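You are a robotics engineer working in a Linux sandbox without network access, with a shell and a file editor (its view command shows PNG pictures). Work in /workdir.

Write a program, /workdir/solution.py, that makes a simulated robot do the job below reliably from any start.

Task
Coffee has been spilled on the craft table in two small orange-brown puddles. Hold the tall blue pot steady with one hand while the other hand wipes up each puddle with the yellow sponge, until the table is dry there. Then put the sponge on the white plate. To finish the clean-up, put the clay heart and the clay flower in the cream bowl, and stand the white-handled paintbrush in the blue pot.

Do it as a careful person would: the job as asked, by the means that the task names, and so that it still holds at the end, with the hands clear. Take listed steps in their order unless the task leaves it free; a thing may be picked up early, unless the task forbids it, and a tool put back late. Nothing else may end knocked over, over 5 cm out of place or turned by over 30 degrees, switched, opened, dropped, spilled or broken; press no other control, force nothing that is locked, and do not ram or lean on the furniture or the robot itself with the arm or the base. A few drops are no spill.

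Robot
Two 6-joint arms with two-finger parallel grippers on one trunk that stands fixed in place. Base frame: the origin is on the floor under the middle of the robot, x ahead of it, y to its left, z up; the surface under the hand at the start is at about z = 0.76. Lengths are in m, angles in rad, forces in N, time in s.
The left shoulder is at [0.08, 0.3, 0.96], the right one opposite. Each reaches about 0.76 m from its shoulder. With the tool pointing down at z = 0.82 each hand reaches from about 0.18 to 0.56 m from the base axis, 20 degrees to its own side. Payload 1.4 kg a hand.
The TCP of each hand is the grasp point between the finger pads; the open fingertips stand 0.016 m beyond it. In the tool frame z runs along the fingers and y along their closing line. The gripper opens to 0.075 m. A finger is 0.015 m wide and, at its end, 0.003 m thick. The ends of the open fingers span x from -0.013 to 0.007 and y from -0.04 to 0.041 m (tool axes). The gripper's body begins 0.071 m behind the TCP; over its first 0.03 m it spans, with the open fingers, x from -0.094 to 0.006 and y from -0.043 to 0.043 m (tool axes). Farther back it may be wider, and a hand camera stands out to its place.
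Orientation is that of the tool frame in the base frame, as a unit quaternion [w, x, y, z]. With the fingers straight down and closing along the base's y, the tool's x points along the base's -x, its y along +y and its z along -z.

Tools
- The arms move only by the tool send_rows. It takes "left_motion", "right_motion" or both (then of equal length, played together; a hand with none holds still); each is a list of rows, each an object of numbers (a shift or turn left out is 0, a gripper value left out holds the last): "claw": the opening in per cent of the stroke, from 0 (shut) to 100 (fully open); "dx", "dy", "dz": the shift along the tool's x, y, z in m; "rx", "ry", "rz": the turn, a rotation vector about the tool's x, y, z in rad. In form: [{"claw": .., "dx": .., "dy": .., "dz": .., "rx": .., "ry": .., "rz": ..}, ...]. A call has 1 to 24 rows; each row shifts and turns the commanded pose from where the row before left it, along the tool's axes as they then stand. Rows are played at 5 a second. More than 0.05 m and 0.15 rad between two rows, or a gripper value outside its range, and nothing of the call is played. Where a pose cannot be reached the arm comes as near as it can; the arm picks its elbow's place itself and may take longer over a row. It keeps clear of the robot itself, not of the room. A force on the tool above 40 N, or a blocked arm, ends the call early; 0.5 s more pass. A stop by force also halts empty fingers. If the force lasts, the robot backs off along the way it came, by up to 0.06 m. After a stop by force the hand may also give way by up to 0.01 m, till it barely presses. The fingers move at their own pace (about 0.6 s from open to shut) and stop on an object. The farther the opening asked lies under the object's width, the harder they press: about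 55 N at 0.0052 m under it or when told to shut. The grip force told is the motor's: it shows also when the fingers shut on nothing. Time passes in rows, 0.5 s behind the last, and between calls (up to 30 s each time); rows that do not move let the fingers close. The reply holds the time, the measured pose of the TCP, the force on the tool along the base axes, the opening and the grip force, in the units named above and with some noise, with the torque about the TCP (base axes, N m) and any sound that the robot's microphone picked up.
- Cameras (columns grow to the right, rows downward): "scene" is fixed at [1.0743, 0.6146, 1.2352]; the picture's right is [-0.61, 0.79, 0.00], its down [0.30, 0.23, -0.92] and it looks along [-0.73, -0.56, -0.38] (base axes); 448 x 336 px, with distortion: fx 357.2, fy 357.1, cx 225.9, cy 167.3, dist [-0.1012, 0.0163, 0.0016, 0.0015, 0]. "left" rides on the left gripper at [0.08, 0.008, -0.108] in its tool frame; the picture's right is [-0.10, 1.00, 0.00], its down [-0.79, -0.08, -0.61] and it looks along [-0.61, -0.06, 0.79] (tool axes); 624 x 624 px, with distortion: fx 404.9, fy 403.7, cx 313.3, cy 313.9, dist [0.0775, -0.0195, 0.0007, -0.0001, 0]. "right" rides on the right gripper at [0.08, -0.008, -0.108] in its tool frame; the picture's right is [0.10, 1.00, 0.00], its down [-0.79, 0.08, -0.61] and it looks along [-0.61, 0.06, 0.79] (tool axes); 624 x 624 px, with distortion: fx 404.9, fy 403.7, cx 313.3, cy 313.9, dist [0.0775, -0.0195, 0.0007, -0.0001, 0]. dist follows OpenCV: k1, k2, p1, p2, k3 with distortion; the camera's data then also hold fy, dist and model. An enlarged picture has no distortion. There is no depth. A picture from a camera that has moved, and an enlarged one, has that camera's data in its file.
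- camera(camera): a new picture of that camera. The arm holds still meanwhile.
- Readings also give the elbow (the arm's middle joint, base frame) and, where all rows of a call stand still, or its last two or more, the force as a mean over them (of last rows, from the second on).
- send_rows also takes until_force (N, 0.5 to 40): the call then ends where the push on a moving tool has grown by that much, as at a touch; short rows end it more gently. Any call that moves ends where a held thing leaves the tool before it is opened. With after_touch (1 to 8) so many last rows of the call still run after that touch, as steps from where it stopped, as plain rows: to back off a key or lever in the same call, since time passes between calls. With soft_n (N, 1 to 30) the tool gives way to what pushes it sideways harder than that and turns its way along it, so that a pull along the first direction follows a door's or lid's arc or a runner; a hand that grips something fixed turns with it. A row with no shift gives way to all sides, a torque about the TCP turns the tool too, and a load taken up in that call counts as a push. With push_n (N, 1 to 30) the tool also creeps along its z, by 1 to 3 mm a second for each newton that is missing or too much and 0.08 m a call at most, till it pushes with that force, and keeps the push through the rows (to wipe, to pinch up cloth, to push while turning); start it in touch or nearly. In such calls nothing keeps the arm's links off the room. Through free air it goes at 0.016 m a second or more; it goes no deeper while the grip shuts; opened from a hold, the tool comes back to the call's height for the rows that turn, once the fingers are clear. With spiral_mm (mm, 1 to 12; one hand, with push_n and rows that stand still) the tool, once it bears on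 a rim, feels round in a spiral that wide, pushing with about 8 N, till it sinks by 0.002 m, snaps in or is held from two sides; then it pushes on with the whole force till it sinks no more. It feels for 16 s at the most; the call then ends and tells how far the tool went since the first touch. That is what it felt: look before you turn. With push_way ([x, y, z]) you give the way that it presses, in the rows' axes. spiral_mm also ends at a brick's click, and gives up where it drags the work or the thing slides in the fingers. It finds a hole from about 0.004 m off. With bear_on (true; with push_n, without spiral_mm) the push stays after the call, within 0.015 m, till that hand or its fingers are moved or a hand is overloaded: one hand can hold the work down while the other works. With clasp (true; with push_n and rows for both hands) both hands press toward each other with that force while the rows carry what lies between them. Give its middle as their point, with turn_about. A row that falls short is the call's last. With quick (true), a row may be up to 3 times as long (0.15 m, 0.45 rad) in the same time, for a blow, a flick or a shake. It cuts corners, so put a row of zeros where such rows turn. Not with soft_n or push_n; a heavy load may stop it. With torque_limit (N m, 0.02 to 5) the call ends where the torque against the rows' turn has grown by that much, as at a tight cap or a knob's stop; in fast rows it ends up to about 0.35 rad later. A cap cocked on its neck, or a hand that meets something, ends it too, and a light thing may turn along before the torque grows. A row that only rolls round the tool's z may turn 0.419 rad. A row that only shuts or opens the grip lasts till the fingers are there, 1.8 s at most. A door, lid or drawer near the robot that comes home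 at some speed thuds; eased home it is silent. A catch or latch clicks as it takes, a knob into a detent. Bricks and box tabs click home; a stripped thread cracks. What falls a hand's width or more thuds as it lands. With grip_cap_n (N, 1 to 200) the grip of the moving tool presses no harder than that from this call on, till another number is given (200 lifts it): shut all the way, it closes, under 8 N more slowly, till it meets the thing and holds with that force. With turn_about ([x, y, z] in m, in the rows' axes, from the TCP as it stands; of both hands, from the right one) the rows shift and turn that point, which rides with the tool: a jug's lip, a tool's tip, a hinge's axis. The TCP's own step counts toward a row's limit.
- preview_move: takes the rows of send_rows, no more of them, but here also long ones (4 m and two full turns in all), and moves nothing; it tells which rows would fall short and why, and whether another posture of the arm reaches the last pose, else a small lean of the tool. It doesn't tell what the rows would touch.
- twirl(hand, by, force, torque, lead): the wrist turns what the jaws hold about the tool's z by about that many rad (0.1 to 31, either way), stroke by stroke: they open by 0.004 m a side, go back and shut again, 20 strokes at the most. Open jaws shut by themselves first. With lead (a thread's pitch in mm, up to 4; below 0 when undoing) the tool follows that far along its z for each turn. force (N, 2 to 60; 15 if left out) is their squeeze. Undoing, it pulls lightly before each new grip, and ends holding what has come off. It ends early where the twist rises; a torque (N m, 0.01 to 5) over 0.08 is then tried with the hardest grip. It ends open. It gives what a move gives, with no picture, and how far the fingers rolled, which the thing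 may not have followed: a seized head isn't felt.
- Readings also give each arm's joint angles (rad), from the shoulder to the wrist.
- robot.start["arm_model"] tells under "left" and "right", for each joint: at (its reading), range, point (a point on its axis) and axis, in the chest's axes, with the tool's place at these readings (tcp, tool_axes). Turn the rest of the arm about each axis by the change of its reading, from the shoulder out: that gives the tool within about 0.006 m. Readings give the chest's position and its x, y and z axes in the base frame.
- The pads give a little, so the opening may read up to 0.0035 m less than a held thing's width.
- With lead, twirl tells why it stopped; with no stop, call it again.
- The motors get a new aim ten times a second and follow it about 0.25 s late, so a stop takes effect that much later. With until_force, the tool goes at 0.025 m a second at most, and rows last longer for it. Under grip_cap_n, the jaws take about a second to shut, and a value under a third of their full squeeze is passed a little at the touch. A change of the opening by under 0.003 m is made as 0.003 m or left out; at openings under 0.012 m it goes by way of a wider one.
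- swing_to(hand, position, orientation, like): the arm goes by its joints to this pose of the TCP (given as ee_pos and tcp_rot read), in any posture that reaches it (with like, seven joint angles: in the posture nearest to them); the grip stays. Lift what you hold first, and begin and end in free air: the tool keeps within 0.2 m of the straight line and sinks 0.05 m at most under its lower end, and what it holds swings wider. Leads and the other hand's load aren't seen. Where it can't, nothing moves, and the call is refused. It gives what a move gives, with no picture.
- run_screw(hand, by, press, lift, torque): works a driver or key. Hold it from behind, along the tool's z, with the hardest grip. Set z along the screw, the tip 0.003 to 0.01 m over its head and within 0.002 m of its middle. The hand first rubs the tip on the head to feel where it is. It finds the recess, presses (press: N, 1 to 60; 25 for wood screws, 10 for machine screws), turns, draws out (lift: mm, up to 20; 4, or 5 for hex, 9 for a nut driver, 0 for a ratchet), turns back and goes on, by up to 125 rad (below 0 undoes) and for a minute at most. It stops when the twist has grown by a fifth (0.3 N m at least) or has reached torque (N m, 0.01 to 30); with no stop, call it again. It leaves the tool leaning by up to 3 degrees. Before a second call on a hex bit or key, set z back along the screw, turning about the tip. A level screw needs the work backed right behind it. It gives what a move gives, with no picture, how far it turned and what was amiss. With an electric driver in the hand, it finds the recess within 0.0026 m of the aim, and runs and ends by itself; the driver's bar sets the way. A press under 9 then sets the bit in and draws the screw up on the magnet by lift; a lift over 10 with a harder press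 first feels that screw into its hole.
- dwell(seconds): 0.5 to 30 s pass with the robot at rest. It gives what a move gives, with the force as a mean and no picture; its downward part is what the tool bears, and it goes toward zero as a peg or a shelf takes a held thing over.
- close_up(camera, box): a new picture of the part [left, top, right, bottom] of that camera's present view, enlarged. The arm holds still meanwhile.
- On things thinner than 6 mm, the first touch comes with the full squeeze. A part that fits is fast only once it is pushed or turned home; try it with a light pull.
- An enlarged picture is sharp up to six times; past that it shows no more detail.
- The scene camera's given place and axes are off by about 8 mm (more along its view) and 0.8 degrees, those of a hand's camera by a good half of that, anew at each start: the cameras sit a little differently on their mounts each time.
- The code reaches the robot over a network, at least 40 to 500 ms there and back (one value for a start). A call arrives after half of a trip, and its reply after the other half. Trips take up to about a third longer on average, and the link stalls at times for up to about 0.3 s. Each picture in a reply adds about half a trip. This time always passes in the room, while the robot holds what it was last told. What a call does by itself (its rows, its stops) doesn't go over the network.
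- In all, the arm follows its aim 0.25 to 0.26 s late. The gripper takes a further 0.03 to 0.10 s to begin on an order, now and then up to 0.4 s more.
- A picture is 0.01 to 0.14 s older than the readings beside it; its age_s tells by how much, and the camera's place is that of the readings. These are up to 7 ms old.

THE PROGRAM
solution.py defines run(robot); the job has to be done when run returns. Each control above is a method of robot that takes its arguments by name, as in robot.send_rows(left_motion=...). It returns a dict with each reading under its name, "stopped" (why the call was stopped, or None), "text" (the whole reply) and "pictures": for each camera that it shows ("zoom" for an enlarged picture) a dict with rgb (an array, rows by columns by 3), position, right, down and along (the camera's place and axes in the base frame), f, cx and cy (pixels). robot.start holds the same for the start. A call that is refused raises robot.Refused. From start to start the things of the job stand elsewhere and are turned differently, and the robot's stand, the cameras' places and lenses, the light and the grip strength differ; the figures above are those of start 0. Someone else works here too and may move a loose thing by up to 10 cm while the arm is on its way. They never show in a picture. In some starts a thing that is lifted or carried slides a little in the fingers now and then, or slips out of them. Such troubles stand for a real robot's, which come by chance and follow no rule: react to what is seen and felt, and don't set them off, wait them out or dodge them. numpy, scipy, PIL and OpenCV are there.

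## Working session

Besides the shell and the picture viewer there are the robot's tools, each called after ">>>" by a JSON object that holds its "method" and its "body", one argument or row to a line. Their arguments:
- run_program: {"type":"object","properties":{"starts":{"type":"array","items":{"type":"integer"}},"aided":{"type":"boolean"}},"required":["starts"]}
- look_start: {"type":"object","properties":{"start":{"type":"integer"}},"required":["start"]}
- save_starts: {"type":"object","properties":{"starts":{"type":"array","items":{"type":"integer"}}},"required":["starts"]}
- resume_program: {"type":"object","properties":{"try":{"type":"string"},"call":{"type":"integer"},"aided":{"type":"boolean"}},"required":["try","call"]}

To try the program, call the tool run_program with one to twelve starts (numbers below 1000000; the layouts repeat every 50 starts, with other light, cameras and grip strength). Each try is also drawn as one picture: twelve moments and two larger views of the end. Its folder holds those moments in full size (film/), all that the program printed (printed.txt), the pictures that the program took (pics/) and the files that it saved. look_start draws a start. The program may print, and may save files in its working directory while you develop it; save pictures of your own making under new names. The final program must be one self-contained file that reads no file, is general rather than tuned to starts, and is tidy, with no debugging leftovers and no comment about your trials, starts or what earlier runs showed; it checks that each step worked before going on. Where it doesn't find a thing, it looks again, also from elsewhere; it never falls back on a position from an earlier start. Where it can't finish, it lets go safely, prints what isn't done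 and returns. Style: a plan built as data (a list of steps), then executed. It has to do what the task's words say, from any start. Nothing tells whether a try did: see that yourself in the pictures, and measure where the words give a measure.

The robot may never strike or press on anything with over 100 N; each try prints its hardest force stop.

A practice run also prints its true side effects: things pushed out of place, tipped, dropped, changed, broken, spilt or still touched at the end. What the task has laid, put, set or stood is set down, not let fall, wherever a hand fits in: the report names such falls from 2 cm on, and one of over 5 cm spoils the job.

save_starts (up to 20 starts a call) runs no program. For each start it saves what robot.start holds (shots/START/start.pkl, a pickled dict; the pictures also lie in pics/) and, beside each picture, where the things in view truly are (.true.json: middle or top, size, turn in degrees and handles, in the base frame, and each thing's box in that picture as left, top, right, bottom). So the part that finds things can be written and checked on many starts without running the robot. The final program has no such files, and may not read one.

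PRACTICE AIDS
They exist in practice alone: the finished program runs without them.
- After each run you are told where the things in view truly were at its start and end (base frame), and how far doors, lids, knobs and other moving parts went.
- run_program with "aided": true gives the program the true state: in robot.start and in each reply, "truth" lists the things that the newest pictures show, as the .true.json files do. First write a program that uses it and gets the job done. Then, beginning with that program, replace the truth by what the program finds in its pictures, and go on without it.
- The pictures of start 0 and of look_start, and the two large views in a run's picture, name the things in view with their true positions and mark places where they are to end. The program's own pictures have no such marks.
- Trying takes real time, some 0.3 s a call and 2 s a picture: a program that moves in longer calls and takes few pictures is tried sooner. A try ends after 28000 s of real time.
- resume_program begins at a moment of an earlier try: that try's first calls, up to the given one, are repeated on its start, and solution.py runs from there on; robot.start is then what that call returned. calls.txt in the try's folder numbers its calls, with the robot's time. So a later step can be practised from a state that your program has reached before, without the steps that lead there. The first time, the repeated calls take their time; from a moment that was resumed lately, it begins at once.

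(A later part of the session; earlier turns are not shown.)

```bash
cd /workdir && cat parts/p3_find.py
```

```text
# -------------------------------------------------------------------------- things

def draw_outline(discs=(), polygon=None):
    """Evenly spaced points round a union of discs (x, y, r) and a polygon, all given in mm."""
    canvas = np.zeros((1000, 1000), np.uint8)
    for x, y, r in discs:
        cv2.circle(canvas, (round(500 + 4 * x), round(500 + 4 * y)), round(4 * r), 1, -1)
    if polygon:
        cv2.fillPoly(canvas, [np.round(500 + 4 * np.array(polygon)).astype(np.int32)], 1)
    contour = cv2.findContours(canvas, cv2.RETR_EXTERNAL, cv2.CHAIN_APPROX_NONE)[0][0][:, 0]
    return (contour[::max(len(contour) // 100, 6)] - 500) / 4000


@dataclass(frozen=True, eq=False)
class Shape:
    """What a thing looks like from above, and the room that it takes."""
    outline: np.ndarray     # its most telling level edge
    level: float            # height of that edge over the table
    colour: str             # colour map that is high inside the edge
    period: float           # turn after which it looks the same; 0 if it is round
    match: float            # least score of a true find
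    solids: tuple           # upright cylinders (x, y, radius, height) that cover it

    @property
    def size(self):
        return norm(self.outline).max()

    @property
    def points(self):
        return np.vstack([at_height(self.outline[::3], 0.0), at_height(self.outline[1::3], self.level)])


PETALS = ((-26.3, -10.7, 10.3), (-22.3, 17, 12.2), (3.1, 27, 12.6),
          (24.1, 1.2, 12.1), (15.6, -28.9, 9.4), (-12.8, -28.5, 11.1))
DOME = (-2, -5, 23)
BRUSH_HALF = 0.093          # the bristles are at the brush's +x end
SHAPES = {
    "pot": Shape(draw_outline([(0, 0, 34)]), 0.094, "blue", 0, 0.68, ((0, 0, 0.036, 0.095),)),
    "bowl": Shape(draw_outline([(0, 0, 74)]), 0.067, "cream", 0, 0.64, ((0, 0, 0.075, 0.068),)),
    "plate": Shape(draw_outline([(0, 0, 99.5)]), 0.019, "white", 0, 0.65, ((0, 0, 0.1, 0.02),)),
    "sponge": Shape(draw_outline(polygon=[(-44.5, -30), (44.5, -30), (44.5, 30), (-44.5, 30)]),
                    0.031, "green", np.pi, 0.62,
                    tuple((x, y, 0.018, 0.032) for x in (-0.03, 0, 0.03) for y in (-0.014, 0.014))),
    "flower": Shape(draw_outline(PETALS + (DOME,)), 0.013, "pale", 2 * np.pi, 0.55,
                    ((0, 0, 0.04, 0.014), (-0.002, -0.005, 0.022, 0.035))),
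    "heart": Shape(draw_outline([(-14.3, 11.2, 14.2), (14.3, 11.2, 14.2)],
                                [(0, -26), (24, 0.8), (0, 11), (-24, 0.8)]),
                   0.012, "pale", 2 * np.pi, 0.7, ((0, 0.003, 0.03, 0.012),)),
    "brush": Shape(draw_outline(polygon=[(-93, -2), (93, -3.5), (93, 3.5), (-93, 2)]),
                   0.004, "pale", 2 * np.pi, 0.7,
                   tuple((x, 0, 0.006, 0.007) for x in np.linspace(-0.09, 0.09, 15))),
}
STANDING_BRUSH = (0, 0, 0.068, 0.175)       # the room over the pot that it may lean into


@dataclass(eq=False)
class Thing:
    name: str
    xy: np.ndarray
    yaw: float
    base: float = 0.0       # height of its underside over the table
    score: float = 1.0
    in_view: float = 1.0    # share of it that the pictures showed
    contents: tuple = ()    # solids of what has been put in it

    def is_sure(self, least_in_view=0.7, strictness=1.0):
        return self.in_view > least_in_view and self.score > strictness * SHAPES[self.name].match * self.in_view

    @property
    def rim(self):
        return apply(self.pose, at_height(SHAPES[self.name].outline[::5], SHAPES[self.name].level))

    @property
    def pose(self):
        return shift(*self.xy, TABLE + self.base) @ turn("z", self.yaw)

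    @property
    def solids(self):
        solids = np.array(SHAPES[self.name].solids + self.contents, float)
        solids[:, :2] = apply(self.pose, at_height(solids[:, :2], 0.0))[:, :2]
        return solids + (0, 0, 0, self.base)

    def hull(self):
        ring = heading(np.linspace(0, 2 * np.pi, 16, endpoint=False))
        return np.vstack([at_height((x, y) + r * ring, TABLE + z)
                          for x, y, r, height in self.solids for z in (0, height)])


# ------------------------------------------------------------------ finding things

WORK_AREA = ((0.22, -0.7), (0.8, 0.68))


def ramp(value, low, high):
    return np.clip((value - low) / (high - low), 0, 1)


def colour_maps(rgb, seen):
    """How much each pixel has each colour, from 0 to 1, judged against the wood in the picture."""
    red, green, blue = np.moveaxis(np.log(rgb + 6), -1, 0)
    warm, cool = red - green, blue - green
    wood = seen & (warm > 0) & (warm < 0.4) & (cool < -0.25) & (cool > -0.8) & (green > 4.6)
    wood_warm, wood_cool = np.median([warm[wood], cool[wood]], 1) if wood.sum() > 200 else (0.22, -0.45)
    light = ramp(green, 4.2, 4.6) * ramp(warm, -0.12, -0.04)
    return {"blue": ramp(blue - red, 0.05, 0.3) * ramp(green, 5.2, 4.8),
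            "green": ramp(wood_warm - warm, 0.26, 0.4) * ramp(-cool, 0.03, 0.15),
            "white": ramp(cool / wood_cool, 0.5, 0.3) * ramp(green, 4.7, 5.1),
            "pale": ramp(cool / wood_cool, 0.85, 0.55) * light,
            "cream": ramp(cool / wood_cool, 1.15, 0.85) * light,
            "red": ramp(warm - wood_warm, 0.1, 0.3),
            "wood": wood * ramp(cool / wood_cool, 0.6, 0.8)}


def edge_field(rgb):
    """Strength and direction of edges as complex numbers, with the angle doubled."""
    light = np.log(rgb + 20)
    slope = cv2.Sobel(light, -1, 0, 1, scale=1 / 8) + 1j * cv2.Sobel(light, -1, 1, 0, scale=1 / 8)
    tensor = (slope**2).mean(-1)
    return tensor / (abs(tensor) + 0.025**2)


def top_views(views, grid, z, hiders=()):
    """For each view: the plane z from above, where it is seen, and how much the view counts there."""
    points = at_height(grid.xy, z)
    for view in views:
        open_to_view = np.ones_like(view.free)
        for thing in hiders:
            pixels = np.clip(view.project(thing.hull()), -5000, 5000).astype(np.int32)
            cv2.fillConvexPoly(open_to_view, cv2.convexHull(pixels), 0)
        footprint = view.footprint(points)
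        smooth = blur(view.rgb, np.clip(0.4 * grid.step / footprint.min(), 0.5, 4))
        flat, seen = view.from_above(np.dstack([smooth, open_to_view]), grid, z)
        seen = grow(seen & (flat[..., 3] > 0.5), -1)
        if seen.any():
            yield np.ascontiguousarray(flat[..., :3]), seen, seen / (footprint**2 + 0.0007**2)


def evidence(name, views, grid, others, base):
    """Layers over the grid, averaged over the views: two of edges, the thing's colour, red, and 'seen'."""
    shape = SHAPES[name]
    hiders = [thing for thing in others if SHAPES[thing.name].level > shape.level + 0.015]
    total = np.zeros(grid.shape + (5,), np.float32)
    for flat, seen, weight in top_views(views, grid, TABLE + base + shape.level, hiders):
        colours, edges = colour_maps(flat, seen), edge_field(blur(flat, 0.0007 / grid.step))
        colour = colours[shape.colour].astype(np.float32)
        if name == "brush":                     # keep only what is thin
            disc = cv2.getStructuringElement(cv2.MORPH_ELLIPSE, (round(0.018 / grid.step) | 1,) * 2)
            colour = cv2.morphologyEx(colour, cv2.MORPH_TOPHAT, disc)
        total += np.dstack([edges.real, edges.imag, colour, colours["red"], seen]) * weight[..., None]
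    return total / np.maximum(total[..., 4:], 1e-6)


def probes(name, yaw):
    """Points about a thing's middle, and the weight of each evidence layer at each of them."""
    def group(points, *weights):
        return points, np.stack(np.broadcast_arrays(*weights, points[:, 0])[:-1], -1) / len(points)

    def stretch(start, end, y=0.0):
        return np.linspace((start, y), (end, y), round((end - start) / 0.002))

    if name == "brush":
        groups = [group(stretch(-0.092, 0.05), 0, 0, 0.65, 0), group(stretch(0.079, 0.091), 0, 0, -0.1, 0.4),
                  group(stretch(-0.108, -0.095), 0, 0, -0.1, -0.1), group(stretch(0.06, 0.073), 0, 0, 0, -0.2),
                  *(group(stretch(-0.09, 0.09, y), 0, 0, -0.2, 0) for y in (-0.007, 0.007))]
    else:
        outline = SHAPES[name].outline
        along = np.roll(outline, -1, 0) - np.roll(outline, 1, 0)
        across = 2 * (np.arctan2(along[:, 1], along[:, 0]) + yaw) + np.pi
        groups = [group(outline, 0.7 * np.cos(across), 0.7 * np.sin(across), 0, 0),
                  group(np.vstack([outline[::2] * k for k in (0.3, 0.6, 0.85)]), 0, 0, 0.45, 0),
                  group(outline[::2] * (1 + 0.016 / norm(outline[::2]))[:, None], 0, 0, -0.25, 0)]
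    points, weights = (np.vstack(part) for part in zip(*groups))
    return points @ turn("z", yaw)[:2, :2].T, weights


def search(name, views, grid, others, base):
    """The best place and turn for a thing on a coarse grid, off the other things."""
    layers = evidence(name, views, grid, others, base)
    reach = norm(probes(name, 0.0)[0]).max()
    half = int(reach / grid.step) + 2
    vacant = np.ones(grid.shape, bool)
    for x, y, radius, _ in (solid for thing in others for solid in thing.solids):
        vacant &= norm(grid.xy - (x, y)) > radius + 0.004
    best = Thing(name, grid.low, 0.0, base, -1.0)
    for yaw in np.arange(0, SHAPES[name].period or 1e-3, 2.5 * grid.step / reach):
        points, weights = probes(name, yaw)
        kernel = np.zeros((2 * half + 1, 2 * half + 1, 4), np.float32)
        np.add.at(kernel, tuple(np.round(points / grid.step + half).astype(int).T), weights)
        score = vacant * sum(cv2.filter2D(layers[..., k], -1, kernel[..., k], borderType=cv2.BORDER_CONSTANT)
                             for k in np.flatnonzero(weights.any(0)))
        cell = np.unravel_index(score.argmax(), score.shape)
        if score[cell] > best.score:
            best = Thing(name, grid.xy[cell], yaw, base, score[cell])
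    return best


def refine(thing, views, others):
    """The thing fitted finely, within some millimetres of where it was found."""
    shape, size = SHAPES[thing.name], SHAPES[thing.name].size
    grid = Grid(thing.xy - size - 0.04, thing.xy + size + 0.04, 0.001)
    layers = blur(evidence(thing.name, views, grid, others, thing.base), 0.8)
    moves = np.array(list(product(range(-3, 4), repeat=2)))
    for step in (0.0022, 0.001, 0.0004):
        options = []
        for yaw in thing.yaw + np.arange(-3, 4) * step / size if shape.period else [0.0]:
            points, weights = probes(thing.name, yaw)
            cells = ((thing.xy + step * moves[:, None] + points - grid.low) / grid.step).astype(np.float32)
            values = cv2.remap(layers, cells[..., 1], cells[..., 0], cv2.INTER_LINEAR)
            score = (values[..., :4] * weights).sum((1, 2))
            k = score.argmax()
            options.append(replace(thing, xy=thing.xy + step * moves[k], yaw=yaw, score=score[k],
                                   in_view=values[k, :, 4].mean()))
        thing = max(options, key=lambda option: option.score)
    return thing


def find(name, views, others, area=WORK_AREA, base=0.0):
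    return refine(search(name, views, Grid(*area, 0.002), others, base), views, others)


def brush_scores(view, poses):
    """How well a view shows the brush at each of these poses in space: a light shaft with a red tip."""
    red, green, blue = np.moveaxis(np.log(blur(view.rgb, 0.8) + 6), -1, 0)
    layers = np.dstack([green + blue, red - green, view.free])

    def ridge(layer, start, end):
        axis = apply(poses, np.linspace((start, 0, 0.004), (end, 0, 0.004), 3 + round((end - start) / 0.005)))
        aside = np.cross(poses[:, None, :3, 0], axis - view.pose[:3, 3])
        aside *= 0.007 / norm(aside)[..., None]
        left, middle, right = (cv2.remap(layers, view.project(axis + k * aside).astype(np.float32), None,
                                         cv2.INTER_LINEAR) for k in (-1, 0, 1))
        return (ramp((middle - np.maximum(left, right))[..., layer], 0.03, 0.35) * (middle[..., 2] > 0.99)).mean(1)

    return (0.6 * ridge(0, -0.09, 0.05) + 0.4 * ridge(1, 0.079, 0.09)
            - 0.15 * ridge(1, 0.064, 0.073) - 0.15 * ridge(1, 0.096, 0.105))


def coffee_map(views, grid, things):
    """Where the table looks like coffee, where like wood, and where it is seen at all."""
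    total = np.zeros(grid.shape + (3,), np.float32)
    for flat, seen, weight in top_views(views, grid, TABLE, things):
        colours = colour_maps(flat, seen)
        total += np.dstack([colours["red"], colours["wood"], seen]) * weight[..., None]
    return np.moveaxis(total / np.maximum(total[..., 2:], 1e-6) > 0.6, -1, 0)


def find_bare_table(views, things):
    """The x of the table's front edge, and of the mat that covers its far side."""
    grid = Grid((0.22, -0.3), (0.85, 0.3), 0.002)
    _, wood, seen = coffee_map(views, grid, things)
    bare = np.flatnonzero(wood.sum(1) > 0.4 * seen.sum(1))
    run = max(np.split(bare, 1 + np.flatnonzero(np.diff(bare) > 3)), key=len)
    return grid.xy[run[[0, -1]], 0, 0] if len(run) > 100 else None


def find_puddles(views, things, bare):
    """The points of each coffee-coloured patch that has bare wood round it, largest first."""
    grid = Grid((bare[0], WORK_AREA[0][1]), (bare[1], WORK_AREA[1][1]), 0.002)
    coffee, wood, seen = coffee_map(views, grid, things)
    count, labels = cv2.connectedComponents(grow(grow(coffee, -2), 2).astype(np.uint8))
    puddles = []
    for patch in (labels == k for k in range(1, count)):
        round_it = grow(patch, 7) & ~grow(patch, 2) & seen
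        if 0.0005 < patch.sum() * grid.step**2 < 0.012 and wood[round_it].sum() > 0.7 * round_it.sum():
            puddles.append(grid.xy[patch | grow(patch, 5) & ~seen])
    return sorted(puddles, key=len, reverse=True)


def stain_map(view, grid, things, dry):
    """How much warmer in colour each cell is than the dry wood beside it, and where that is seen."""
    for flat, seen, _ in top_views([view], grid, TABLE, things):
        warm = np.log((flat[..., 0] + 6) / (flat[..., 1] + 6))
        wood = dry & (colour_maps(flat, seen)["wood"] > 0.5)
        if wood.sum() > 300:
            return (warm - np.percentile(warm[wood], 90)) * seen, seen
    return np.zeros(grid.shape), np.zeros(grid.shape, bool)
```

```bash
cd /workdir && cat parts/p4_room.py parts/p5_arm.py
```

```text
# ----------------------------------------------------------------------- clearance
# The robot and what it holds are balls (x, y, z, radius); things are upright cylinders.

FULL_OPENING = 0.075
FINGER_SLICES = ((0.0143, -0.008, 0.0034), (0.005, -0.015, 0.005), (-0.005, -0.024, 0.007),
                 (-0.017, -0.035, 0.011), (-0.03, -0.05, 0.016), (-0.044, -0.072, 0.022),
                 (-0.058, -0.094, 0.025))                        # z, far edge in x, thickness
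HOLLOWS = {"pot": ((0, 0.004), (0.029, 0.004), (0.031, 0.095)),    # inner walls as (radius, height)
           "bowl": ((0, 0.008), (0.034, 0.008), (0.053, 0.022), (0.065, 0.043), (0.071, 0.068)),
           "plate": ((0, 0.009), (0.06, 0.009), (0.1, 0.02))}


def hand_balls(hand, opening):
    """The hand in the tool frame: fingers, slide, motors, and the camera on its stalk."""
    balls = [(x, side * (opening + thick) / 2, z, thick / 2)
             for side in (-1, 1) for z, edge, thick in FINGER_SLICES
             for x in np.linspace(edge + thick / 2, 0.0065 - thick / 2, 2 + int(-edge / 0.02))]
    balls += [(x, y, -0.08, 0.014) for x in np.linspace(-0.082, -0.006, 4) for y in (-0.032, 0, 0.032)]
    balls += [(-0.044, 0, z, 0.032) for z in (-0.11, -0.145, -0.18)]
    balls += [(x, 0.005 * SIDE[hand], -0.12, 0.008) for x in (0, 0.02, 0.04, 0.06)]
    return np.array(balls + [(0.086, 0.008 * SIDE[hand], -0.116, 0.019)])


def place_balls(pose, balls):
    centres = apply(pose, balls[:, :3])
    return at_height(centres, balls[:, 3])


def arm_balls(hand, pose, balls):
    """The given balls of the tool frame, with those of wrist and forearm, in the base frame."""
    elbow, pitch, wrist, _ = link_frames(hand, inverse(hand, pose))
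    return np.concatenate([place_balls(pose, balls),
                           place_balls(wrist, np.array([[0, 0, 0.06, 0.044]])),
                           place_balls(pitch, np.array([[0, 0, 0, 0.048]])),
                           place_balls(elbow, np.array([[x, 0, 0.06, 0.04] for x in (0.06, 0.12, 0.18)]))], -2)


def gap_to_things(balls, things):
    """Least distance from the balls to the things; leading axes of balls are kept."""
    gap = np.full(balls.shape[:-2], 1.0)
    up = balls[..., 2] - TABLE
    for thing in things:
        for k, (x, y, radius, height) in enumerate(thing.solids):
            out = np.hypot(balls[..., 0] - x, balls[..., 1] - y)
            beside, above = out - radius, up - height
            away = np.where((beside > 0) & (above > 0), np.hypot(beside, above), np.maximum(beside, above))
            if k == 0 and thing.name in HOLLOWS:
                wall = np.array(HOLLOWS[thing.name])
                runs = np.diff(wall, axis=0) / norm(np.diff(wall, axis=0))[:, None]
                within = [(up - z) * dr - (out - r) * dz for (r, z), (dr, dz) in zip(wall, runs)]
                away = np.maximum(away, np.min(within, 0))
            gap = np.minimum(gap, (away - balls[..., 3]).min(-1))
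    return gap


def gap_to_table(balls):
    return (balls[..., 2] - balls[..., 3]).min(-1) - TABLE


def gap_to_balls(balls, others):
    """Least distance from the balls to other balls, up to 0.06 m."""
    flat = balls.reshape(-1, 4)
    gap = np.full(len(flat), 0.06)
    near = np.isfinite(cKDTree(others[:, :3]).query(flat[:, :3], distance_upper_bound=0.15)[0])
    gap[near] = (cdist(flat[near, :3], others[:, :3]) - others[:, 3]).min(1) - flat[near, 3]
    return gap.reshape(balls.shape[:-1]).min(-1)


def line(start, end, step=0.015):
    """Poses from just after start to end, on a straight line and turning evenly."""
    twist = twist_between(start, end)
    count = max(1, int(np.ceil(max(norm(twist[:3]), 0.15 * norm(twist[3:])) / step)))
    return np.array([start @ twist_pose(twist * k / count) for k in range(1, count + 1)])


def joint_distance(change):
    return norm(change * (2, 2, 1.5, 1, 1, 1))


def joint_line(start, end, step):
    count = max(1, int(np.ceil(joint_distance(end - start) / step)))
    return np.linspace(start, end, count + 1)[1:]


# ---------------------------------------------------------------------------- arms

class Trouble(Exception):
    """A step did not go as planned, and may be tried again."""


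class Stuck(Exception):
    """A step cannot be done."""


class Arm:
    """One arm, moved and read in the corrected base frame."""
    LAG = np.array([0.015, 0.03, 0.03, 0.03, 0.02, 0.02])      # most that free joints trail their aim

    def __init__(self, robot, hand):
        self.robot, self.hand, self.model = robot, hand, ArmModel(hand)
        self.read(robot.start)
        self.aim = self.joints
        self.grasp = None
        self.way_out = []           # poses that lead back from a thing into free air

    def read(self, reply):
        w, x, y, z = reply[f"{self.hand}_tcp_rot"]
        self.joints = inverse(self.hand, make_pose(reply[f"{self.hand}_ee_pos"], Rotation.from_quat([x, y, z, w])))
        self.opening = reply[f"{self.hand}_grip_width"]
        self.squeeze = reply[f"{self.hand}_finger_force"]

    @property
    def pose(self):
        return self.model.pose(self.joints)

    @property
    def balls(self):
        balls = hand_balls(self.hand, self.opening)
        return np.vstack([balls, at_height(self.grasp.load, 0.0)]) if self.grasp else balls

    def send(self, rows, **options):
        reply = self.robot.send_rows(**{f"{self.hand}_motion": rows}, **options)
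        self.read(reply)
        hitch = reply["stopped"] or "out of reach" in reply["text"] and f"the {self.hand} hand fell short"
        if hitch:
            self.aim = self.joints
        return hitch

    def drive(self, path):
        """Play a path of joint readings."""
        while len(path):
            part, path = path[:24], path[24:]
            poses = forward(self.hand, np.array([self.aim, *part]))
            self.aim = part[-1]
            hitch = self.send([dict(zip(("dx", "dy", "dz", "rx", "ry", "rz"), twist_between(a, b).tolist()))
                               for a, b in zip(poses, poses[1:])])
            if hitch:
                raise Trouble(hitch)

    def follow(self, *poses, step=0.012):
        """Lead the aim through the poses on straight lines."""
        corners = [self.model.pose(self.aim), *poses]
        self.drive(self.model.joints(np.vstack([line(a, b, step) for a, b in zip(corners, corners[1:])])))

    def slide(self, pose, step=0.008):
        """Go straight to the pose, keeping the lead that the aim now has over the soft joints."""
        lead = np.clip(self.aim - self.joints, -self.LAG, self.LAG)
        self.drive(self.model.joints(line(self.pose, pose, step)) + lead)

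    def settle(self, pose, tolerance=0.0015):
        for _ in range(3):
            if norm(twist_between(self.pose, pose)[:3]) > tolerance:
                self.slide(pose)

    def grip(self, opening, force=200):
        self.send([{"claw": float(np.clip(100 * opening / FULL_OPENING, 0, 100))}, {"dx": 0}], grip_cap_n=force)

    def open_to(self, opening):
        if abs(self.opening - opening) > 0.002:
            self.grip(opening)

    def withdraw(self):
        way, self.way_out = self.way_out, []
        if way:
            self.follow(*way, step=0.01)

    def locate(self, view):
        """Give a view its true pose, and mask what the hand and its load hide in it."""
        tool = self.model.pose(view.joints)
        view.pose = tool @ self.model.mount()
        parts = [np.array(list(product((-0.094, 0.008), (-0.075, 0.075), (-0.056, -0.09))))]
        parts += [np.array([(x, side * y, z) for z, edge, thick in FINGER_SLICES + ((0.016, -0.008, 0.003),)
                            for x in (edge, 0.0065) for y in (self.opening / 2, self.opening / 2 + thick)])
                  for side in (-1, 1)]
        if self.grasp:
            parts.append(1.15 * self.grasp.load)
        hidden = np.zeros_like(view.free)
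        for part in parts:
            pixels = np.clip(view.project(apply(tool, part)), -9000, 9000).astype(np.int32)
            cv2.fillConvexPoly(hidden, cv2.convexHull(pixels), 1)
        view.free = (~grow(hidden, round(0.008 * view.focal[0]))).astype(np.uint8)
        return view

    def picture(self):
        return View(self.robot.camera(camera=self.hand)["pictures"][self.hand], self.hand)

    def look(self):
        return self.locate(self.picture())
```

```bash
cd /workdir && cat parts/p6_plan.py
```

```text
# -------------------------------------------------------------------------- grasps

PAD = np.array([(x, 0, 0.016 - up) for up in np.arange(0, 0.04, 0.001)
                for x in np.arange(0.0065, -0.008 - 0.8 * up, -0.001)])


@dataclass(frozen=True)
class Handling:
    """How a thing is taken between the fingers."""
    tips: float         # height of the fingertips over the table
    top: float          # height up to which the pads touch it
    force: float
    most_lean: float    # of the fingers' broad side towards the table
    shut_to: float = 0  # a soft thing is squeezed only down to this width


HANDLING = {"pot": Handling(0.072, 0.095, 20, 10 * DEG),
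            "sponge": Handling(0.011, 0.032, 200, 20 * DEG, 0.037),
            "heart": Handling(0.001, 0.012, 30, 25 * DEG),
            "flower": Handling(0.001, 0.013, 45, 15 * DEG),
            "brush": Handling(0.0, 0.007, 45, 30 * DEG)}


@dataclass(eq=False)
class Grasp:
    name: str
    hold: np.ndarray    # the tool's pose in the thing's frame
    width: float
    cost: float

    @property
    def opening(self):
        return min(self.width + 0.026, FULL_OPENING)

    @property
    def release(self):
        return min(self.width + 0.01, FULL_OPENING)

    @property
    def load(self):
        """Points of the held thing in the tool frame."""
        return apply(np.linalg.inv(self.hold), SHAPES[self.name].points)


def rim_pinches(outline):
    """Pinches of a flat thing's rim that still hold when they are aimed some millimetres off."""
    rim = np.vstack([outline + (np.roll(outline, 1, 0) - outline) * k / 8 for k in range(8)])
    offsets = np.arange(-0.04, 0.04, 0.001)
    for angle in np.arange(0, np.pi, 5 * DEG):
        axes = turn("z", angle)[:2, :2]
        along, across = (rim @ axes).T
        touched = abs(across - offsets[:, None]) < 0.006
        high, low = np.where(touched, along, -1).argmax(1), np.where(touched, along, 1).argmin(1)
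        width = along[high] - along[low]
        chord = np.arctan2(across[high] - across[low], width)
        slant = np.max([abs(chord + np.arctan(np.gradient(along[end], offsets))) for end in (high, low)], 0)
        fails = (slant > 25 * DEG) | (width > 0.066) | (width < 0.04)
        leeway = abs(offsets[:, None] - offsets[fails]).min(1)
        k = leeway.argmax()
        if leeway[k] > 0.0045:
            middle = axes @ (along[low[k]] + width[k] / 2, offsets[k])
            yield *middle, angle, width[k], 0.008 / leeway[k] + slant[k] + 0.005 / (FULL_OPENING - width[k])


def pinches(name):
    """Where a thing can be pinched, in its own frame: x, y, closing direction, width and cost."""
    if name == "pot":
        return [(*0.033 * heading(angle), angle, 0.005, 0) for angle in np.arange(0, 2 * np.pi, 15 * DEG)]
    if name == "sponge":
        return [(x, 0, np.pi / 2, 0.06, 25 * abs(x)) for x in (-0.012, 0, 0.012)]
    if name == "brush":
        return [(x, 0, np.pi / 2, 0.007, 10 * abs(x - 0.03)) for x in (-0.02, 0, 0.02, 0.035, 0.05)]
    return list(rim_pinches(SHAPES[name].outline))


@lru_cache
def grasps(name):
    handling, found = HANDLING[name], []
    places = pinches(name)
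    for tilt in np.arange(-handling.most_lean, 46 * DEG, 5 * DEG):
        pad = apply(tool_pose((0, 0, 0), 0, tilt), PAD)
        rise = handling.tips - pad[:, 2].min()
        back = pad[pad[:, 2] + rise < handling.top, 0].mean()
        found += [Grasp(name, shift(x, y) @ turn("z", angle + side) @ tool_pose((-back, 0, rise), 0, tilt),
                        width, cost + 0.5 * tilt**2)
                  for x, y, angle, width, cost in places for side in (-np.pi / 2, np.pi / 2)]
    return found


# ------------------------------------------------------------------------- targets

SQUEEZED_SPONGE = (0.033, 0.02)     # half length and half width of what it surely touches


@dataclass
class Target:
    """Ways to bring a held thing somewhere: for each, the thing's poses in order, and a cost."""
    ways: np.ndarray
    costs: np.ndarray


def tightness(gap):
    """The cost of passing something this closely."""
    return np.where(gap > 0.003, 0.008 / np.clip(gap, 0.003, 0.04) - 0.2, np.inf)


def lowered(poses, height):
    """Ways that come straight down on each of the poses from this height."""
    return shift(z=np.linspace(height, 0, 4)) @ poses[:, None]


def lying_in(name, dish, layer):
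    """The thing laid in the middle of a dish, on a layer of what lies there already."""
    yaw, tip_x, tip_y = every(np.arange(0, 360, 15) * DEG, (-0.15, 0, 0.15), (-0.15, 0, 0.15))
    poses = turn("x", tip_x) @ turn("y", tip_y) @ turn("z", yaw)
    points, wall = apply(poses, SHAPES[name].points), np.array(HOLLOWS[dish.name])
    floor = np.maximum(np.interp(norm(points[..., :2]), *wall.T), wall[0, 1] + layer)
    rest = shift(*dish.xy, TABLE + (floor - points[..., 2]).max(1)) @ poses
    return Target(lowered(rest, wall[-1, 1] + 0.015 - layer), 4 * np.hypot(tip_x, tip_y))


def standing_in(pot):
    """The brush stood on its handle's end on the pot's floor, leaning a little."""
    toward, lean, spin = every(np.arange(0, 360, 45), (8, 16), np.arange(0, 360, 15)) * DEG
    foot = shift(*pot.xy, TABLE + HOLLOWS["pot"][0][1]) @ turn("z", toward) @ shift(-0.045 * np.tan(lean))
    rest = foot @ turn("y", lean - np.pi / 2) @ turn("x", spin) @ shift(BRUSH_HALF, 0, -SHAPES["brush"].level)
    return Target(lowered(rest, 0.115), 1.5 * lean)


def leaning_in(pot):
    """The poses in which the brush may come to rest against the pot's rim."""
    toward, lean, aside = every(np.arange(0, 360, 3) * DEG, np.arange(6, 36, 1.5) * DEG, (-0.004, 0, 0.004))
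    rim = shift(*pot.xy, TABLE + SHAPES["pot"].level) @ turn("z", toward) @ shift(0.028, aside)
    return rim @ turn("y", lean - np.pi / 2) @ shift(BRUSH_HALF - 0.09 / np.cos(lean), 0, -SHAPES["brush"].level)


def gap_of_thing(name, poses, things):
    return gap_to_things(at_height(apply(poses, SHAPES[name].points), 0.0), things)


def wiping(puddle, things):
    """The sponge set down at one corner of a puddle and led round it, over all of its edge."""
    ways, costs = [], []
    for yaw, (margin, cost) in product(np.arange(0, 360, 10) * DEG, ((0.012, 0), (0.004, 0.6), (-0.004, 1.5))):
        local = puddle @ turn("z", yaw)[:2, :2]
        spare = SQUEEZED_SPONGE - np.ptp(local, axis=0) / 2
        half = np.maximum(-spare, 0.008) + margin
        for ahead in {0.0, max(spare[0] - 0.005, 0.0)}:     # a small stain may also go under one end
            middle = (local.min(0) + local.max(0)) / 2 - (ahead, 0)
            corners = middle + half * [(-1, -1), (-1, -1), (-1, 1), (1, 1), (1, -1)]
            ways.append(turn("z", yaw) @ shift(*corners.T, TABLE + np.r_[0.03, np.zeros(4)]))
            costs.append(cost + 10 * ahead)
    ways = np.array(ways)
    return Target(ways, costs + tightness(gap_of_thing("sponge", ways, things).min(1) + 0.004))


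# ------------------------------------------------------------------------ planning

SAFE_HEIGHT = 0.105     # over the table, clear of anything that may stand on it


class Job:
    """The arms, what is known about the table, and how to get about on it."""

    def __init__(self, robot):
        self.robot = robot
        self.arms = {hand: Arm(robot, hand) for hand in SIDE}
        self.things = {}            # what stands on the table itself
        self.lost = {}              # things that have to be found again, and where they may be
        self.doubts = Counter()     # how often a close view has not shown a thing
        self.pot_home = None
        self.put_away = []
        self.puddles = []           # the points of each puddle that is still wet
        self.reserved = np.zeros((0, 4))
        self.bare = (0.2, 0.9)      # x from the table's front edge to the mat

    def other(self, arm):
        return next(other for other in self.arms.values() if other is not arm)

    def holder(self, name):
        return next((arm for arm in self.arms.values() if arm.grasp and arm.grasp.name == name), None)

    def free_arms(self):
        return [arm for arm in self.arms.values() if arm is not self.holder("pot")]

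    def lose(self, name, near):
        self.things[name] = replace(self.things.get(name, Thing(name, near, 0.0)), xy=near)
        self.lost[name] = near

    def besides(self, *names):
        return [thing for thing in self.things.values() if thing.name not in names]

    def gap(self, arm, poses, balls, ignore=None):
        """How far the arm stays from everything at these tool poses; fingertips may touch the table."""
        placed, other = arm_balls(arm.hand, poses, balls), self.other(arm)
        taken = np.vstack([arm_balls(other.hand, other.pose, other.balls), self.reserved])
        x, _, z, radius = np.moveaxis(placed, -1, 0)
        over_table = np.where(radius > 0.004, z - TABLE, 1)
        over_mat = np.maximum(self.bare[1] + 0.005 - x, z - TABLE - 0.005)
        return np.min([(np.minimum(over_table, over_mat) - radius).min(-1),
                       gap_to_things(placed, self.besides(ignore)),
                       gap_to_balls(placed, taken) - 0.015], 0)

    def way_costs(self, arm, ways, balls, limits, ignore=None):
        """The cost of each way of tool poses; infinite if it is blocked or costs more than its limit."""
        room = joint_room(arm.model.joints(ways)).min(1)
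        costs = np.where(room > 0.05, 0.06 / np.clip(room, 0.05, 0.6) - 0.1, np.inf)
        open_ways = costs < limits
        if open_ways.any():
            costs[open_ways] += tightness(self.gap(arm, ways[open_ways], balls, ignore).min(1))
        return np.where(costs < limits, costs, np.inf)

    def best_way(self, arm, grasp, target, limit=np.inf):
        """The cost and the tool poses of the best way to a target with this grasp."""
        ways = target.ways @ grasp.hold
        costs = target.costs + self.way_costs(arm, ways, hand_balls(arm.hand, grasp.release),
                                              min(limit, 99) - target.costs, grasp.name)
        return costs.min(), ways[costs.argmin()]

    def best_grasp(self, thing, arms, targets):
        """The cost, arm and grasp with which a thing is best taken and brought to all the targets."""
        options = []
        for arm in arms:
            ways = approach(thing.pose @ np.array([grasp.hold for grasp in grasps(thing.name)]))
            balls = hand_balls(arm.hand, max(grasp.opening for grasp in grasps(thing.name)))
            costs = self.way_costs(arm, ways, balls, np.inf, thing.name)
            options += [(cost + grasp.cost, arm, grasp) for cost, grasp in zip(costs, grasps(thing.name))]
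        best = (np.inf, None, None)
        for cost, arm, grasp in sorted(options, key=lambda option: option[0]):
            for k, target in enumerate(targets):
                least = sum(later.costs.min() for later in targets[k:])
                if cost + least + 0.1 >= best[0]:
                    break
                cost += self.best_way(arm, grasp, target, best[0] - cost)[0]
            else:
                best = min(best, (cost, arm, grasp), key=lambda option: option[0])
        return best

    def room_for(self, name, poses):
        """How much bare, dry table a thing has round it at each of these poses."""
        points = apply(poses, SHAPES[name].points)
        room = [gap_of_thing(name, poses, self.besides(name)),
                points[..., 0].min(-1) - self.bare[0] - 0.01, self.bare[1] + 0.02 - points[..., 0].max(-1)]
        return np.min(room + [cKDTree(wet).query(points[..., :2])[0].min(-1) for wet in self.puddles], 0)

    def lying_costs(self, name, poses, arms, targets):
        """For each pose in which a thing might be left on the table: the cost of going on from there."""
        room = self.room_for(name, poses)
        free, costs = room > 0.01, np.full(len(poses), np.inf)
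        for arm, grasp in product(arms, grasps(name)[::3] if free.any() else []):
            first = self.way_costs(arm, approach(poses[free] @ grasp.hold), hand_balls(arm.hand, grasp.opening),
                                   costs[free] - grasp.cost, name)
            if np.isfinite(first).any():
                onward = sum(self.best_way(arm, grasp, target)[0] for target in targets)
                costs[free] = np.minimum(costs[free], grasp.cost + 2 * first + onward)
        return costs + tightness(room - 0.007)

    def parking(self, name, arms, targets):
        """The thing laid on bare table, where it can be taken anew and brought to the targets."""
        x, y, yaw = every(np.linspace(*self.bare, 7)[1:-1], np.arange(-0.42, 0.43, 0.06), np.arange(0, 360, 30) * DEG)
        poses = shift(x, y, TABLE) @ turn("z", yaw)
        return Target(lowered(poses, 0.05), self.lying_costs(name, poses, arms, targets))

    def best_push(self, thing, arms, targets):
        """The cost, arm and tool poses for sliding a thing with shut fingers to where it can be grasped."""
        toward, length = every(np.arange(0, 360, 20) * DEG, (0.03, 0.05, 0.075, 0.1, 0.13))
        slides = shift(*(np.linspace(0, length, 5).T * heading(toward).T[..., None]))
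        costs = 10 * length + self.lying_costs(thing.name, slides[:, -1] @ thing.pose, arms, targets)
        costs += tightness(gap_of_thing(thing.name, slides[:, 1:] @ thing.pose, self.besides(thing.name)).min(1))
        yaw, tilt, roll, slack = every(np.arange(-90, 91, 15) * DEG, np.arange(0, 61, 7.5) * DEG,
                                       np.arange(-90, 91, 45) * DEG, (0.014, 0.022, 0.032))
        best = (np.inf, None, None)
        for arm, k in product(self.free_arms(), np.flatnonzero(np.isfinite(costs))):
            along, across = ((thing.rim[:, :2] - thing.xy) @ turn("z", toward[k])[:2, :2]).T
            behind = thing.xy + (along[abs(across) < 0.015].min() - slack)[:, None] * heading(toward[k])
            start = tool_pose(at_height(behind, 0.0), azimuth(arm.hand, thing.xy) + yaw, tilt, roll=roll)
            start[:, 2, 3] = TABLE + 0.004 - apply(start, PAD)[..., 2].min(1)
            touch = shift(*(slack - 0.004) * heading(toward[k])[:, None]) @ start
            ways = np.concatenate([approach(start), slides[k, 1:] @ touch[:, None]], 1)
            balls = hand_balls(arm.hand, 0.0)
            total = costs[k] + 40 * slack + tightness(gap_to_things(place_balls(start, balls), [thing]))
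            total += self.way_costs(arm, ways, balls, min(best[0], 99) - total, thing.name)
            best = min(best, (total.min(), arm, ways[total.argmin()]), key=lambda option: option[0])
        return best

    def pot_aside(self, thing, arms, targets):
        """The pot slid to about where it stood at first, so that it is out of a thing's way."""
        pot = self.things["pot"]
        toward, length = every(np.arange(0, 360, 30) * DEG, (0.018, 0.035))
        places = self.pot_home + length[:, None] * heading(toward)
        ways = shift(*np.linspace((0, 0), places - pot.xy, 4).T) @ pot.pose
        costs = (100 * length + tightness(self.room_for("pot", ways[:, -1]))
                 + tightness(gap_of_thing("pot", ways[:, 1:], self.besides("pot")).min(1)))
        for k in np.flatnonzero(np.isfinite(costs)):
            self.things["pot"] = replace(pot, xy=places[k])
            costs[k] += self.best_grasp(thing, arms, targets())[0]
        self.things["pot"] = pot
        return Target(ways, costs)

    def route(self, arm, goal, height):
        """Joint readings to pass on the shortest clear way to a tool pose, at this height if possible."""
        balls, ends = arm.balls, np.array([arm.aim, arm.model.joints(goal)])

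        def room_at(joints):
            poses = arm.model.pose(joints)
            return poses[:, :3, 3], self.gap(arm, poses, balls), gap_to_table(place_balls(poses, balls))

        def detours(pose):
            up, back, tilt = every((0.035, 0.07, 0.11, 0.16), (0, 0.03, 0.08), (0, 0.35))
            frame = shift(*pose[:3, 3]) @ turn("z", azimuth(arm.hand, pose[:3, 3]))
            joints = arm.model.joints(frame @ shift(-back, 0, up) @ turn("y", -tilt) @ np.linalg.inv(frame) @ pose)
            return list(joints[joint_room(joints) > 0.03])

        @lru_cache(None)
        def leg(a, b):
            """The least gap and height between two nodes; near the ends, less is asked for."""
            places, gaps, heights = room_at(joint_line(nodes[a], nodes[b], 0.05))
            away = places[:, None] - end_places
            tight = gaps < (end_gaps - 0.002 + 0.15 * norm(away)).min(1)
            low = heights < (end_heights - 0.004 + 0.7 * norm(away[..., :2])).min(1)
            return gaps[tight].min(initial=1), heights[low].min(initial=1)

        end_places, end_gaps, end_heights = room_at(ends)
        outward = [ends[0], *detours(arm.model.pose(ends[0])), arm.model.joints(rest_pose(arm.hand))]
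        nodes = outward + detours(goal) + [ends[1]]
        routes = [(0, a, b, len(nodes) - 1) for a in range(len(outward)) for b in range(len(outward), len(nodes))]
        routes.sort(key=lambda route: joint_distance(np.diff([nodes[k] for k in route], axis=0)).sum())
        for needed, route in product(((0.028, height), (0.015, height), (0.015, 0.02), (0.006, 0.01)), routes):
            if all(np.greater(leg(a, b), needed).all() for a, b in (route[:2], route[2:], route[1:3])):
                return [nodes[k] for k in sorted(set(route))]
        raise Trouble(f"the {arm.hand} arm has no clear way")

    def move(self, arm, goal):
        corners = self.route(arm, goal, 0.03 if arm is self.holder("sponge") else SAFE_HEIGHT)
        step = 0.08 if arm.grasp else 0.12
        arm.drive(np.vstack([[*joint_line(a, b, step), b] for a, b in zip(corners, corners[1:])]))


def rest_pose(hand):
    return tool_pose((0.3, 0.36 * SIDE[hand], 0.98), 0.25 * SIDE[hand], 5 * DEG)


def approach(poses):
    """Ways down to each grasping pose, from where the hand's camera sees what lies under the fingers."""
    slant = np.maximum(-poses[..., 2, 0], 0)
    hover = shift(z=0.045 + 0.05 * slant) @ poses @ shift(0.012 + 0.025 * slant, 0, -0.012)
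    return np.stack([hover, shift(z=0.025) @ poses, poses], -3)
```

```bash
cd /workdir && cat parts/p7_look.py parts/p9_run.py
```

```text
# ------------------------------------------------------------------------- looking

SURVEY = ((0.34, 0.26, 1.02, 0, 3), (0.46, 0.36, 1.0, -75, 20), (0.44, 0.17, 1.0, -40, 18),
          (0.53, 0.24, 0.95, 0, 25), (0.46, 0.2, 1.0, 85, 20), (0.38, 0.4, 0.98, 20, 5))   # x, y, z, roll, tilt


def survey_poses(hand, aside=0.0):
    for x, y, z, roll, tilt in SURVEY:
        position = (x, (y + aside) * SIDE[hand], z)
        yield tool_pose(position, azimuth(hand, position), tilt * DEG, roll=-roll * DEG * SIDE[hand])


def calibrate(job):
    """Picture the table from many poses of both hands and fit the arms to it; returns the views."""
    views, tips = [], {}
    for aside in (0.0, 0.05, -0.03):
        for arm in job.arms.values():
            groups = {FULL_OPENING: [], 0.0: []}
            if job.robot.start[f"{arm.hand}_grip_width"] > FULL_OPENING - 0.001:
                groups[FULL_OPENING].append(View(job.robot.start["pictures"][arm.hand], arm.hand))
            for k, pose in enumerate(survey_poses(arm.hand, aside)):
                opening = FULL_OPENING if k in (0, len(SURVEY) - 1) else 0.0
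                job.move(arm, pose)
                arm.open_to(opening)
                groups[opening].append(arm.picture())
            for opening, group in groups.items():
                mask = gripper_mask(group)
                for view in group:
                    view.free = (~grow(mask, 6)).astype(np.uint8)
                    view.free[len(mask) * 5 // 6:] = 0
                views += group
                if opening:
                    rays = fingertip_rays(group[0], mask)
                    miss = meet_level(ArmModel(arm.hand).mount(), rays, OPEN_TIPS[:, 2]) - OPEN_TIPS[:, :2]
                    if abs(miss).max() < 0.035 and norm(miss[0] - miss[1]) < 0.025:
                        tips[arm.hand] = rays
        matches = match_views(views)
        if matches and len({*matches[0], *matches[1]}) >= 2 * len(SURVEY):
            models, miss = fit_arms(views, matches, tips)
            if miss < 0.003:
                for hand, model in models.items():
                    job.arms[hand].model = model
                for view in views:
                    view.pose = models[view.hand].pose(view.joints) @ models[view.hand].mount()
                return views
    raise Trouble("the pictures of the table do not agree with each other")


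def vantages(job, arm, points, ignore):
    """Tool poses from which the hand's camera sees the points: for each, its cost, the arm and the pose."""
    middle, other = points.mean(0), job.other(arm)
    yaw, tilt, roll, distance, aside = every((-0.5, 0, 0.5), (0, 0.25, 0.5, 0.75, 1), (-1.5, -0.75, 0, 0.75, 1.5),
                                             (0.22, 0.28, 0.35, 0.45), (-0.5, 0, 0.5) if arm.grasp else (0,))
    poses = (tool_pose(middle, azimuth(arm.hand, middle) + yaw, tilt, roll=roll)
             @ shift(distance * (0.3 - 0.2 * abs(aside)) - 0.08, distance * aside, 0.108 - distance))
    joints = arm.model.joints(poses)
    travel = joint_distance(joints - arm.aim)
    usable = ((joint_room(joints) > 0.06) & (travel > 0.3) & (job.gap(arm, poses, arm.balls) > 0.03)
              & (gap_to_table(place_balls(poses, arm.balls)) > SAFE_HEIGHT))
    if not usable.any():
        return []
    poses, travel = poses[usable], travel[usable]
    view = arm.locate(View(job.robot.start["pictures"][arm.hand], arm.hand))
    pixels = view.project(apply(arm.model.pose(view.joints) @ np.linalg.inv(poses), points))
    seen = cv2.remap(view.free, pixels.astype(np.float32), None, cv2.INTER_NEAREST) > 0
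    cameras = (poses @ arm.model.mount())[:, :3, 3]
    rays = at_height(points[:, None] + (cameras[:, None] - points)[:, :, None] * np.linspace([0.08], [0.7], 12), 0.0)
    seen &= gap_to_things(rays, job.besides(ignore)) > 0
    seen &= gap_to_balls(rays, arm_balls(other.hand, other.pose, other.balls)) > 0.008
    offset = cameras - middle
    costs = 8 * (1 - seen.mean(1)) + (norm(offset[:, :2]) / offset[:, 2])**2 + 3 * norm(offset) + 0.25 * travel
    return [(cost, arm, pose) for cost, pose in zip(costs, poses)]


def look(job, arm):
    """A view by one hand's camera, without what the other arm hides in it."""
    view, other = arm.locate(arm.picture()), job.other(arm)
    for *centre, radius in arm_balls(other.hand, other.pose, other.balls):
        depth = (centre - view.pose[:3, 3]) @ view.pose[:3, 2]
        if depth > 0.05:
            pixel = view.project(np.array(centre)).astype(int).tolist()
            cv2.circle(view.free, pixel, round(view.focal[0] * (radius + 0.008) / depth), 0, -1)
    return view


def look_at(job, points, arms, ignore=None):
    """A view of the points by the best placed of these arms, from a pose other than its present one."""
    options = [option for arm in arms for option in vantages(job, arm, points, ignore)]
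    if not options:
        raise Trouble("no hand can get a view")
    _, arm, pose = min(options, key=lambda option: option[0])
    job.move(arm, pose)
    return look(job, arm)


def ring(xy, radius, z):
    return at_height(xy + radius * heading(np.linspace(0, 2 * np.pi, 16, endpoint=False)), z)


def disc(xy, radius, z):
    return np.vstack([ring(xy, radius, z), ring(xy, radius / 2, z)[::2]])


def locate(job, name):
    """A thing's place; if that is not known, it is sought where it may be, round about, and all over."""
    if name not in job.lost:
        return job.things[name]
    shape, near = SHAPES[name], job.lost[name]
    others = job.besides(*job.lost, *["plate"] * (name == "sponge"))
    across = sorted(np.arange(-0.5, 0.55, 0.2), key=lambda y: abs(y - near[1]))
    for place in [near, near, *ring(near, 0.1, 0)[::4, :2], *((np.mean(job.bare), y) for y in across)]:
        place = np.clip(place, *WORK_AREA)
        for _ in range(2):
            view = look_at(job, disc(place, shape.size + 0.025, TABLE + shape.level), job.free_arms(), name)
            thing = find(name, [view], others, (place - 0.24, place + 0.24))
            if thing.is_sure(0.97 if name == "brush" else 0.75):
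                if name == "sponge" and gap_of_thing(name, thing.pose, [job.things["plate"]]) < -0.015:
                    thing.base = HOLLOWS["plate"][0][1]
                del job.lost[name]
                job.things[name] = thing
                return thing
            if not thing.is_sure(0.5, 0.8):
                break
            place = thing.xy            # a likely but unsure find gets a look of its own
    raise Stuck(f"the {name} is nowhere to be seen")


def confirm(job, name, view):
    """Check that a thing is still where it was, and take its exact place if the view shows enough of it."""
    known, others, reach = job.things[name], job.besides(name), SHAPES[name].size + 0.1
    here = refine(known, [view], others)
    best = find(name, [view], others, (known.xy - reach, known.xy + reach), known.base)
    elsewhere = (best.is_sure(0.45) and best.score > here.score + 0.08 * (1 + job.doubts[name])
                 and norm(best.xy - here.xy) > 0.006)
    if elsewhere or here.in_view > 0.15 and not here.is_sure(0.15, 0.8 - 0.2 * job.doubts[name]):
        job.doubts[name] += 1
        job.lose(name, best.xy if elsewhere else known.xy)
        raise Trouble(f"the {name} is not seen where it was")
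    if here.in_view > 0.6:
        job.things[name] = here
    return job.things[name]


def wet_points(job, puddle, faintest):
    """The points in and round a puddle that still look stained, or that could not be seen."""
    grid = Grid(puddle.min(0) - 0.06, puddle.max(0) + 0.06, 0.001)
    away = cKDTree(puddle).query(grid.xy)[0]
    unseen, stained = away < 0.003, np.zeros(grid.shape, bool)
    for _ in range(4):
        wanted = grid.xy[grow(unseen, 8)]
        view = look_at(job, at_height(wanted[::1 + len(wanted) // 40], TABLE), job.free_arms())
        stain, seen = stain_map(view, grid, job.besides(), away > 0.008)
        stained |= grow(stain > faintest, -2) & (away < 0.015)
        unseen &= ~seen
        if not unseen.any():
            break
    return grid.xy[stained | unseen]


# ---------------------------------------------------------------------------- plan

@dataclass(frozen=True)
class Step:
    text: str
    action: callable
    arguments: tuple = ()
    needs: str = "look over the table"      # the step without which it is left out
    tries: int = 8


PLAN = [
    Step("look over the table", survey, needs="", tries=3),
    Step("take the sponge", take_sponge),
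    Step("hold the pot steady", hold_pot, needs="take the sponge"),
    Step("wipe the puddles dry", wipe_puddles, needs="hold the pot steady"),
    Step("let go of the pot", release_pot),
    Step("put the sponge on the plate", put_away, ("sponge",)),
    Step("put the clay heart in the bowl", put_away, ("heart",)),
    Step("put the clay flower in the bowl", put_away, ("flower",)),
    Step("stand the paintbrush in the pot", put_away, ("brush",)),
    Step("take the hands clear", clear_hands, needs=""),
]
AFTER_FAILURE = Step("put down what is held", let_go)


def carry_out(job, step):
    for _ in range(step.tries):
        try:
            recover(job)
            step.action(job, *step.arguments)
            return True
        except (Trouble, Stuck, job.robot.Refused) as trouble:
            print(f"{step.text}: {trouble}")
            if isinstance(trouble, Stuck):
                break
    return False


def run(robot):
    job, undone = Job(robot), []
    for step in PLAN:
        if step.needs in undone or not carry_out(job, step):
            undone.append(step.text)
            carry_out(job, AFTER_FAILURE)
    print("Not done: " + "; ".join(undone) if undone else "All done.")
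```

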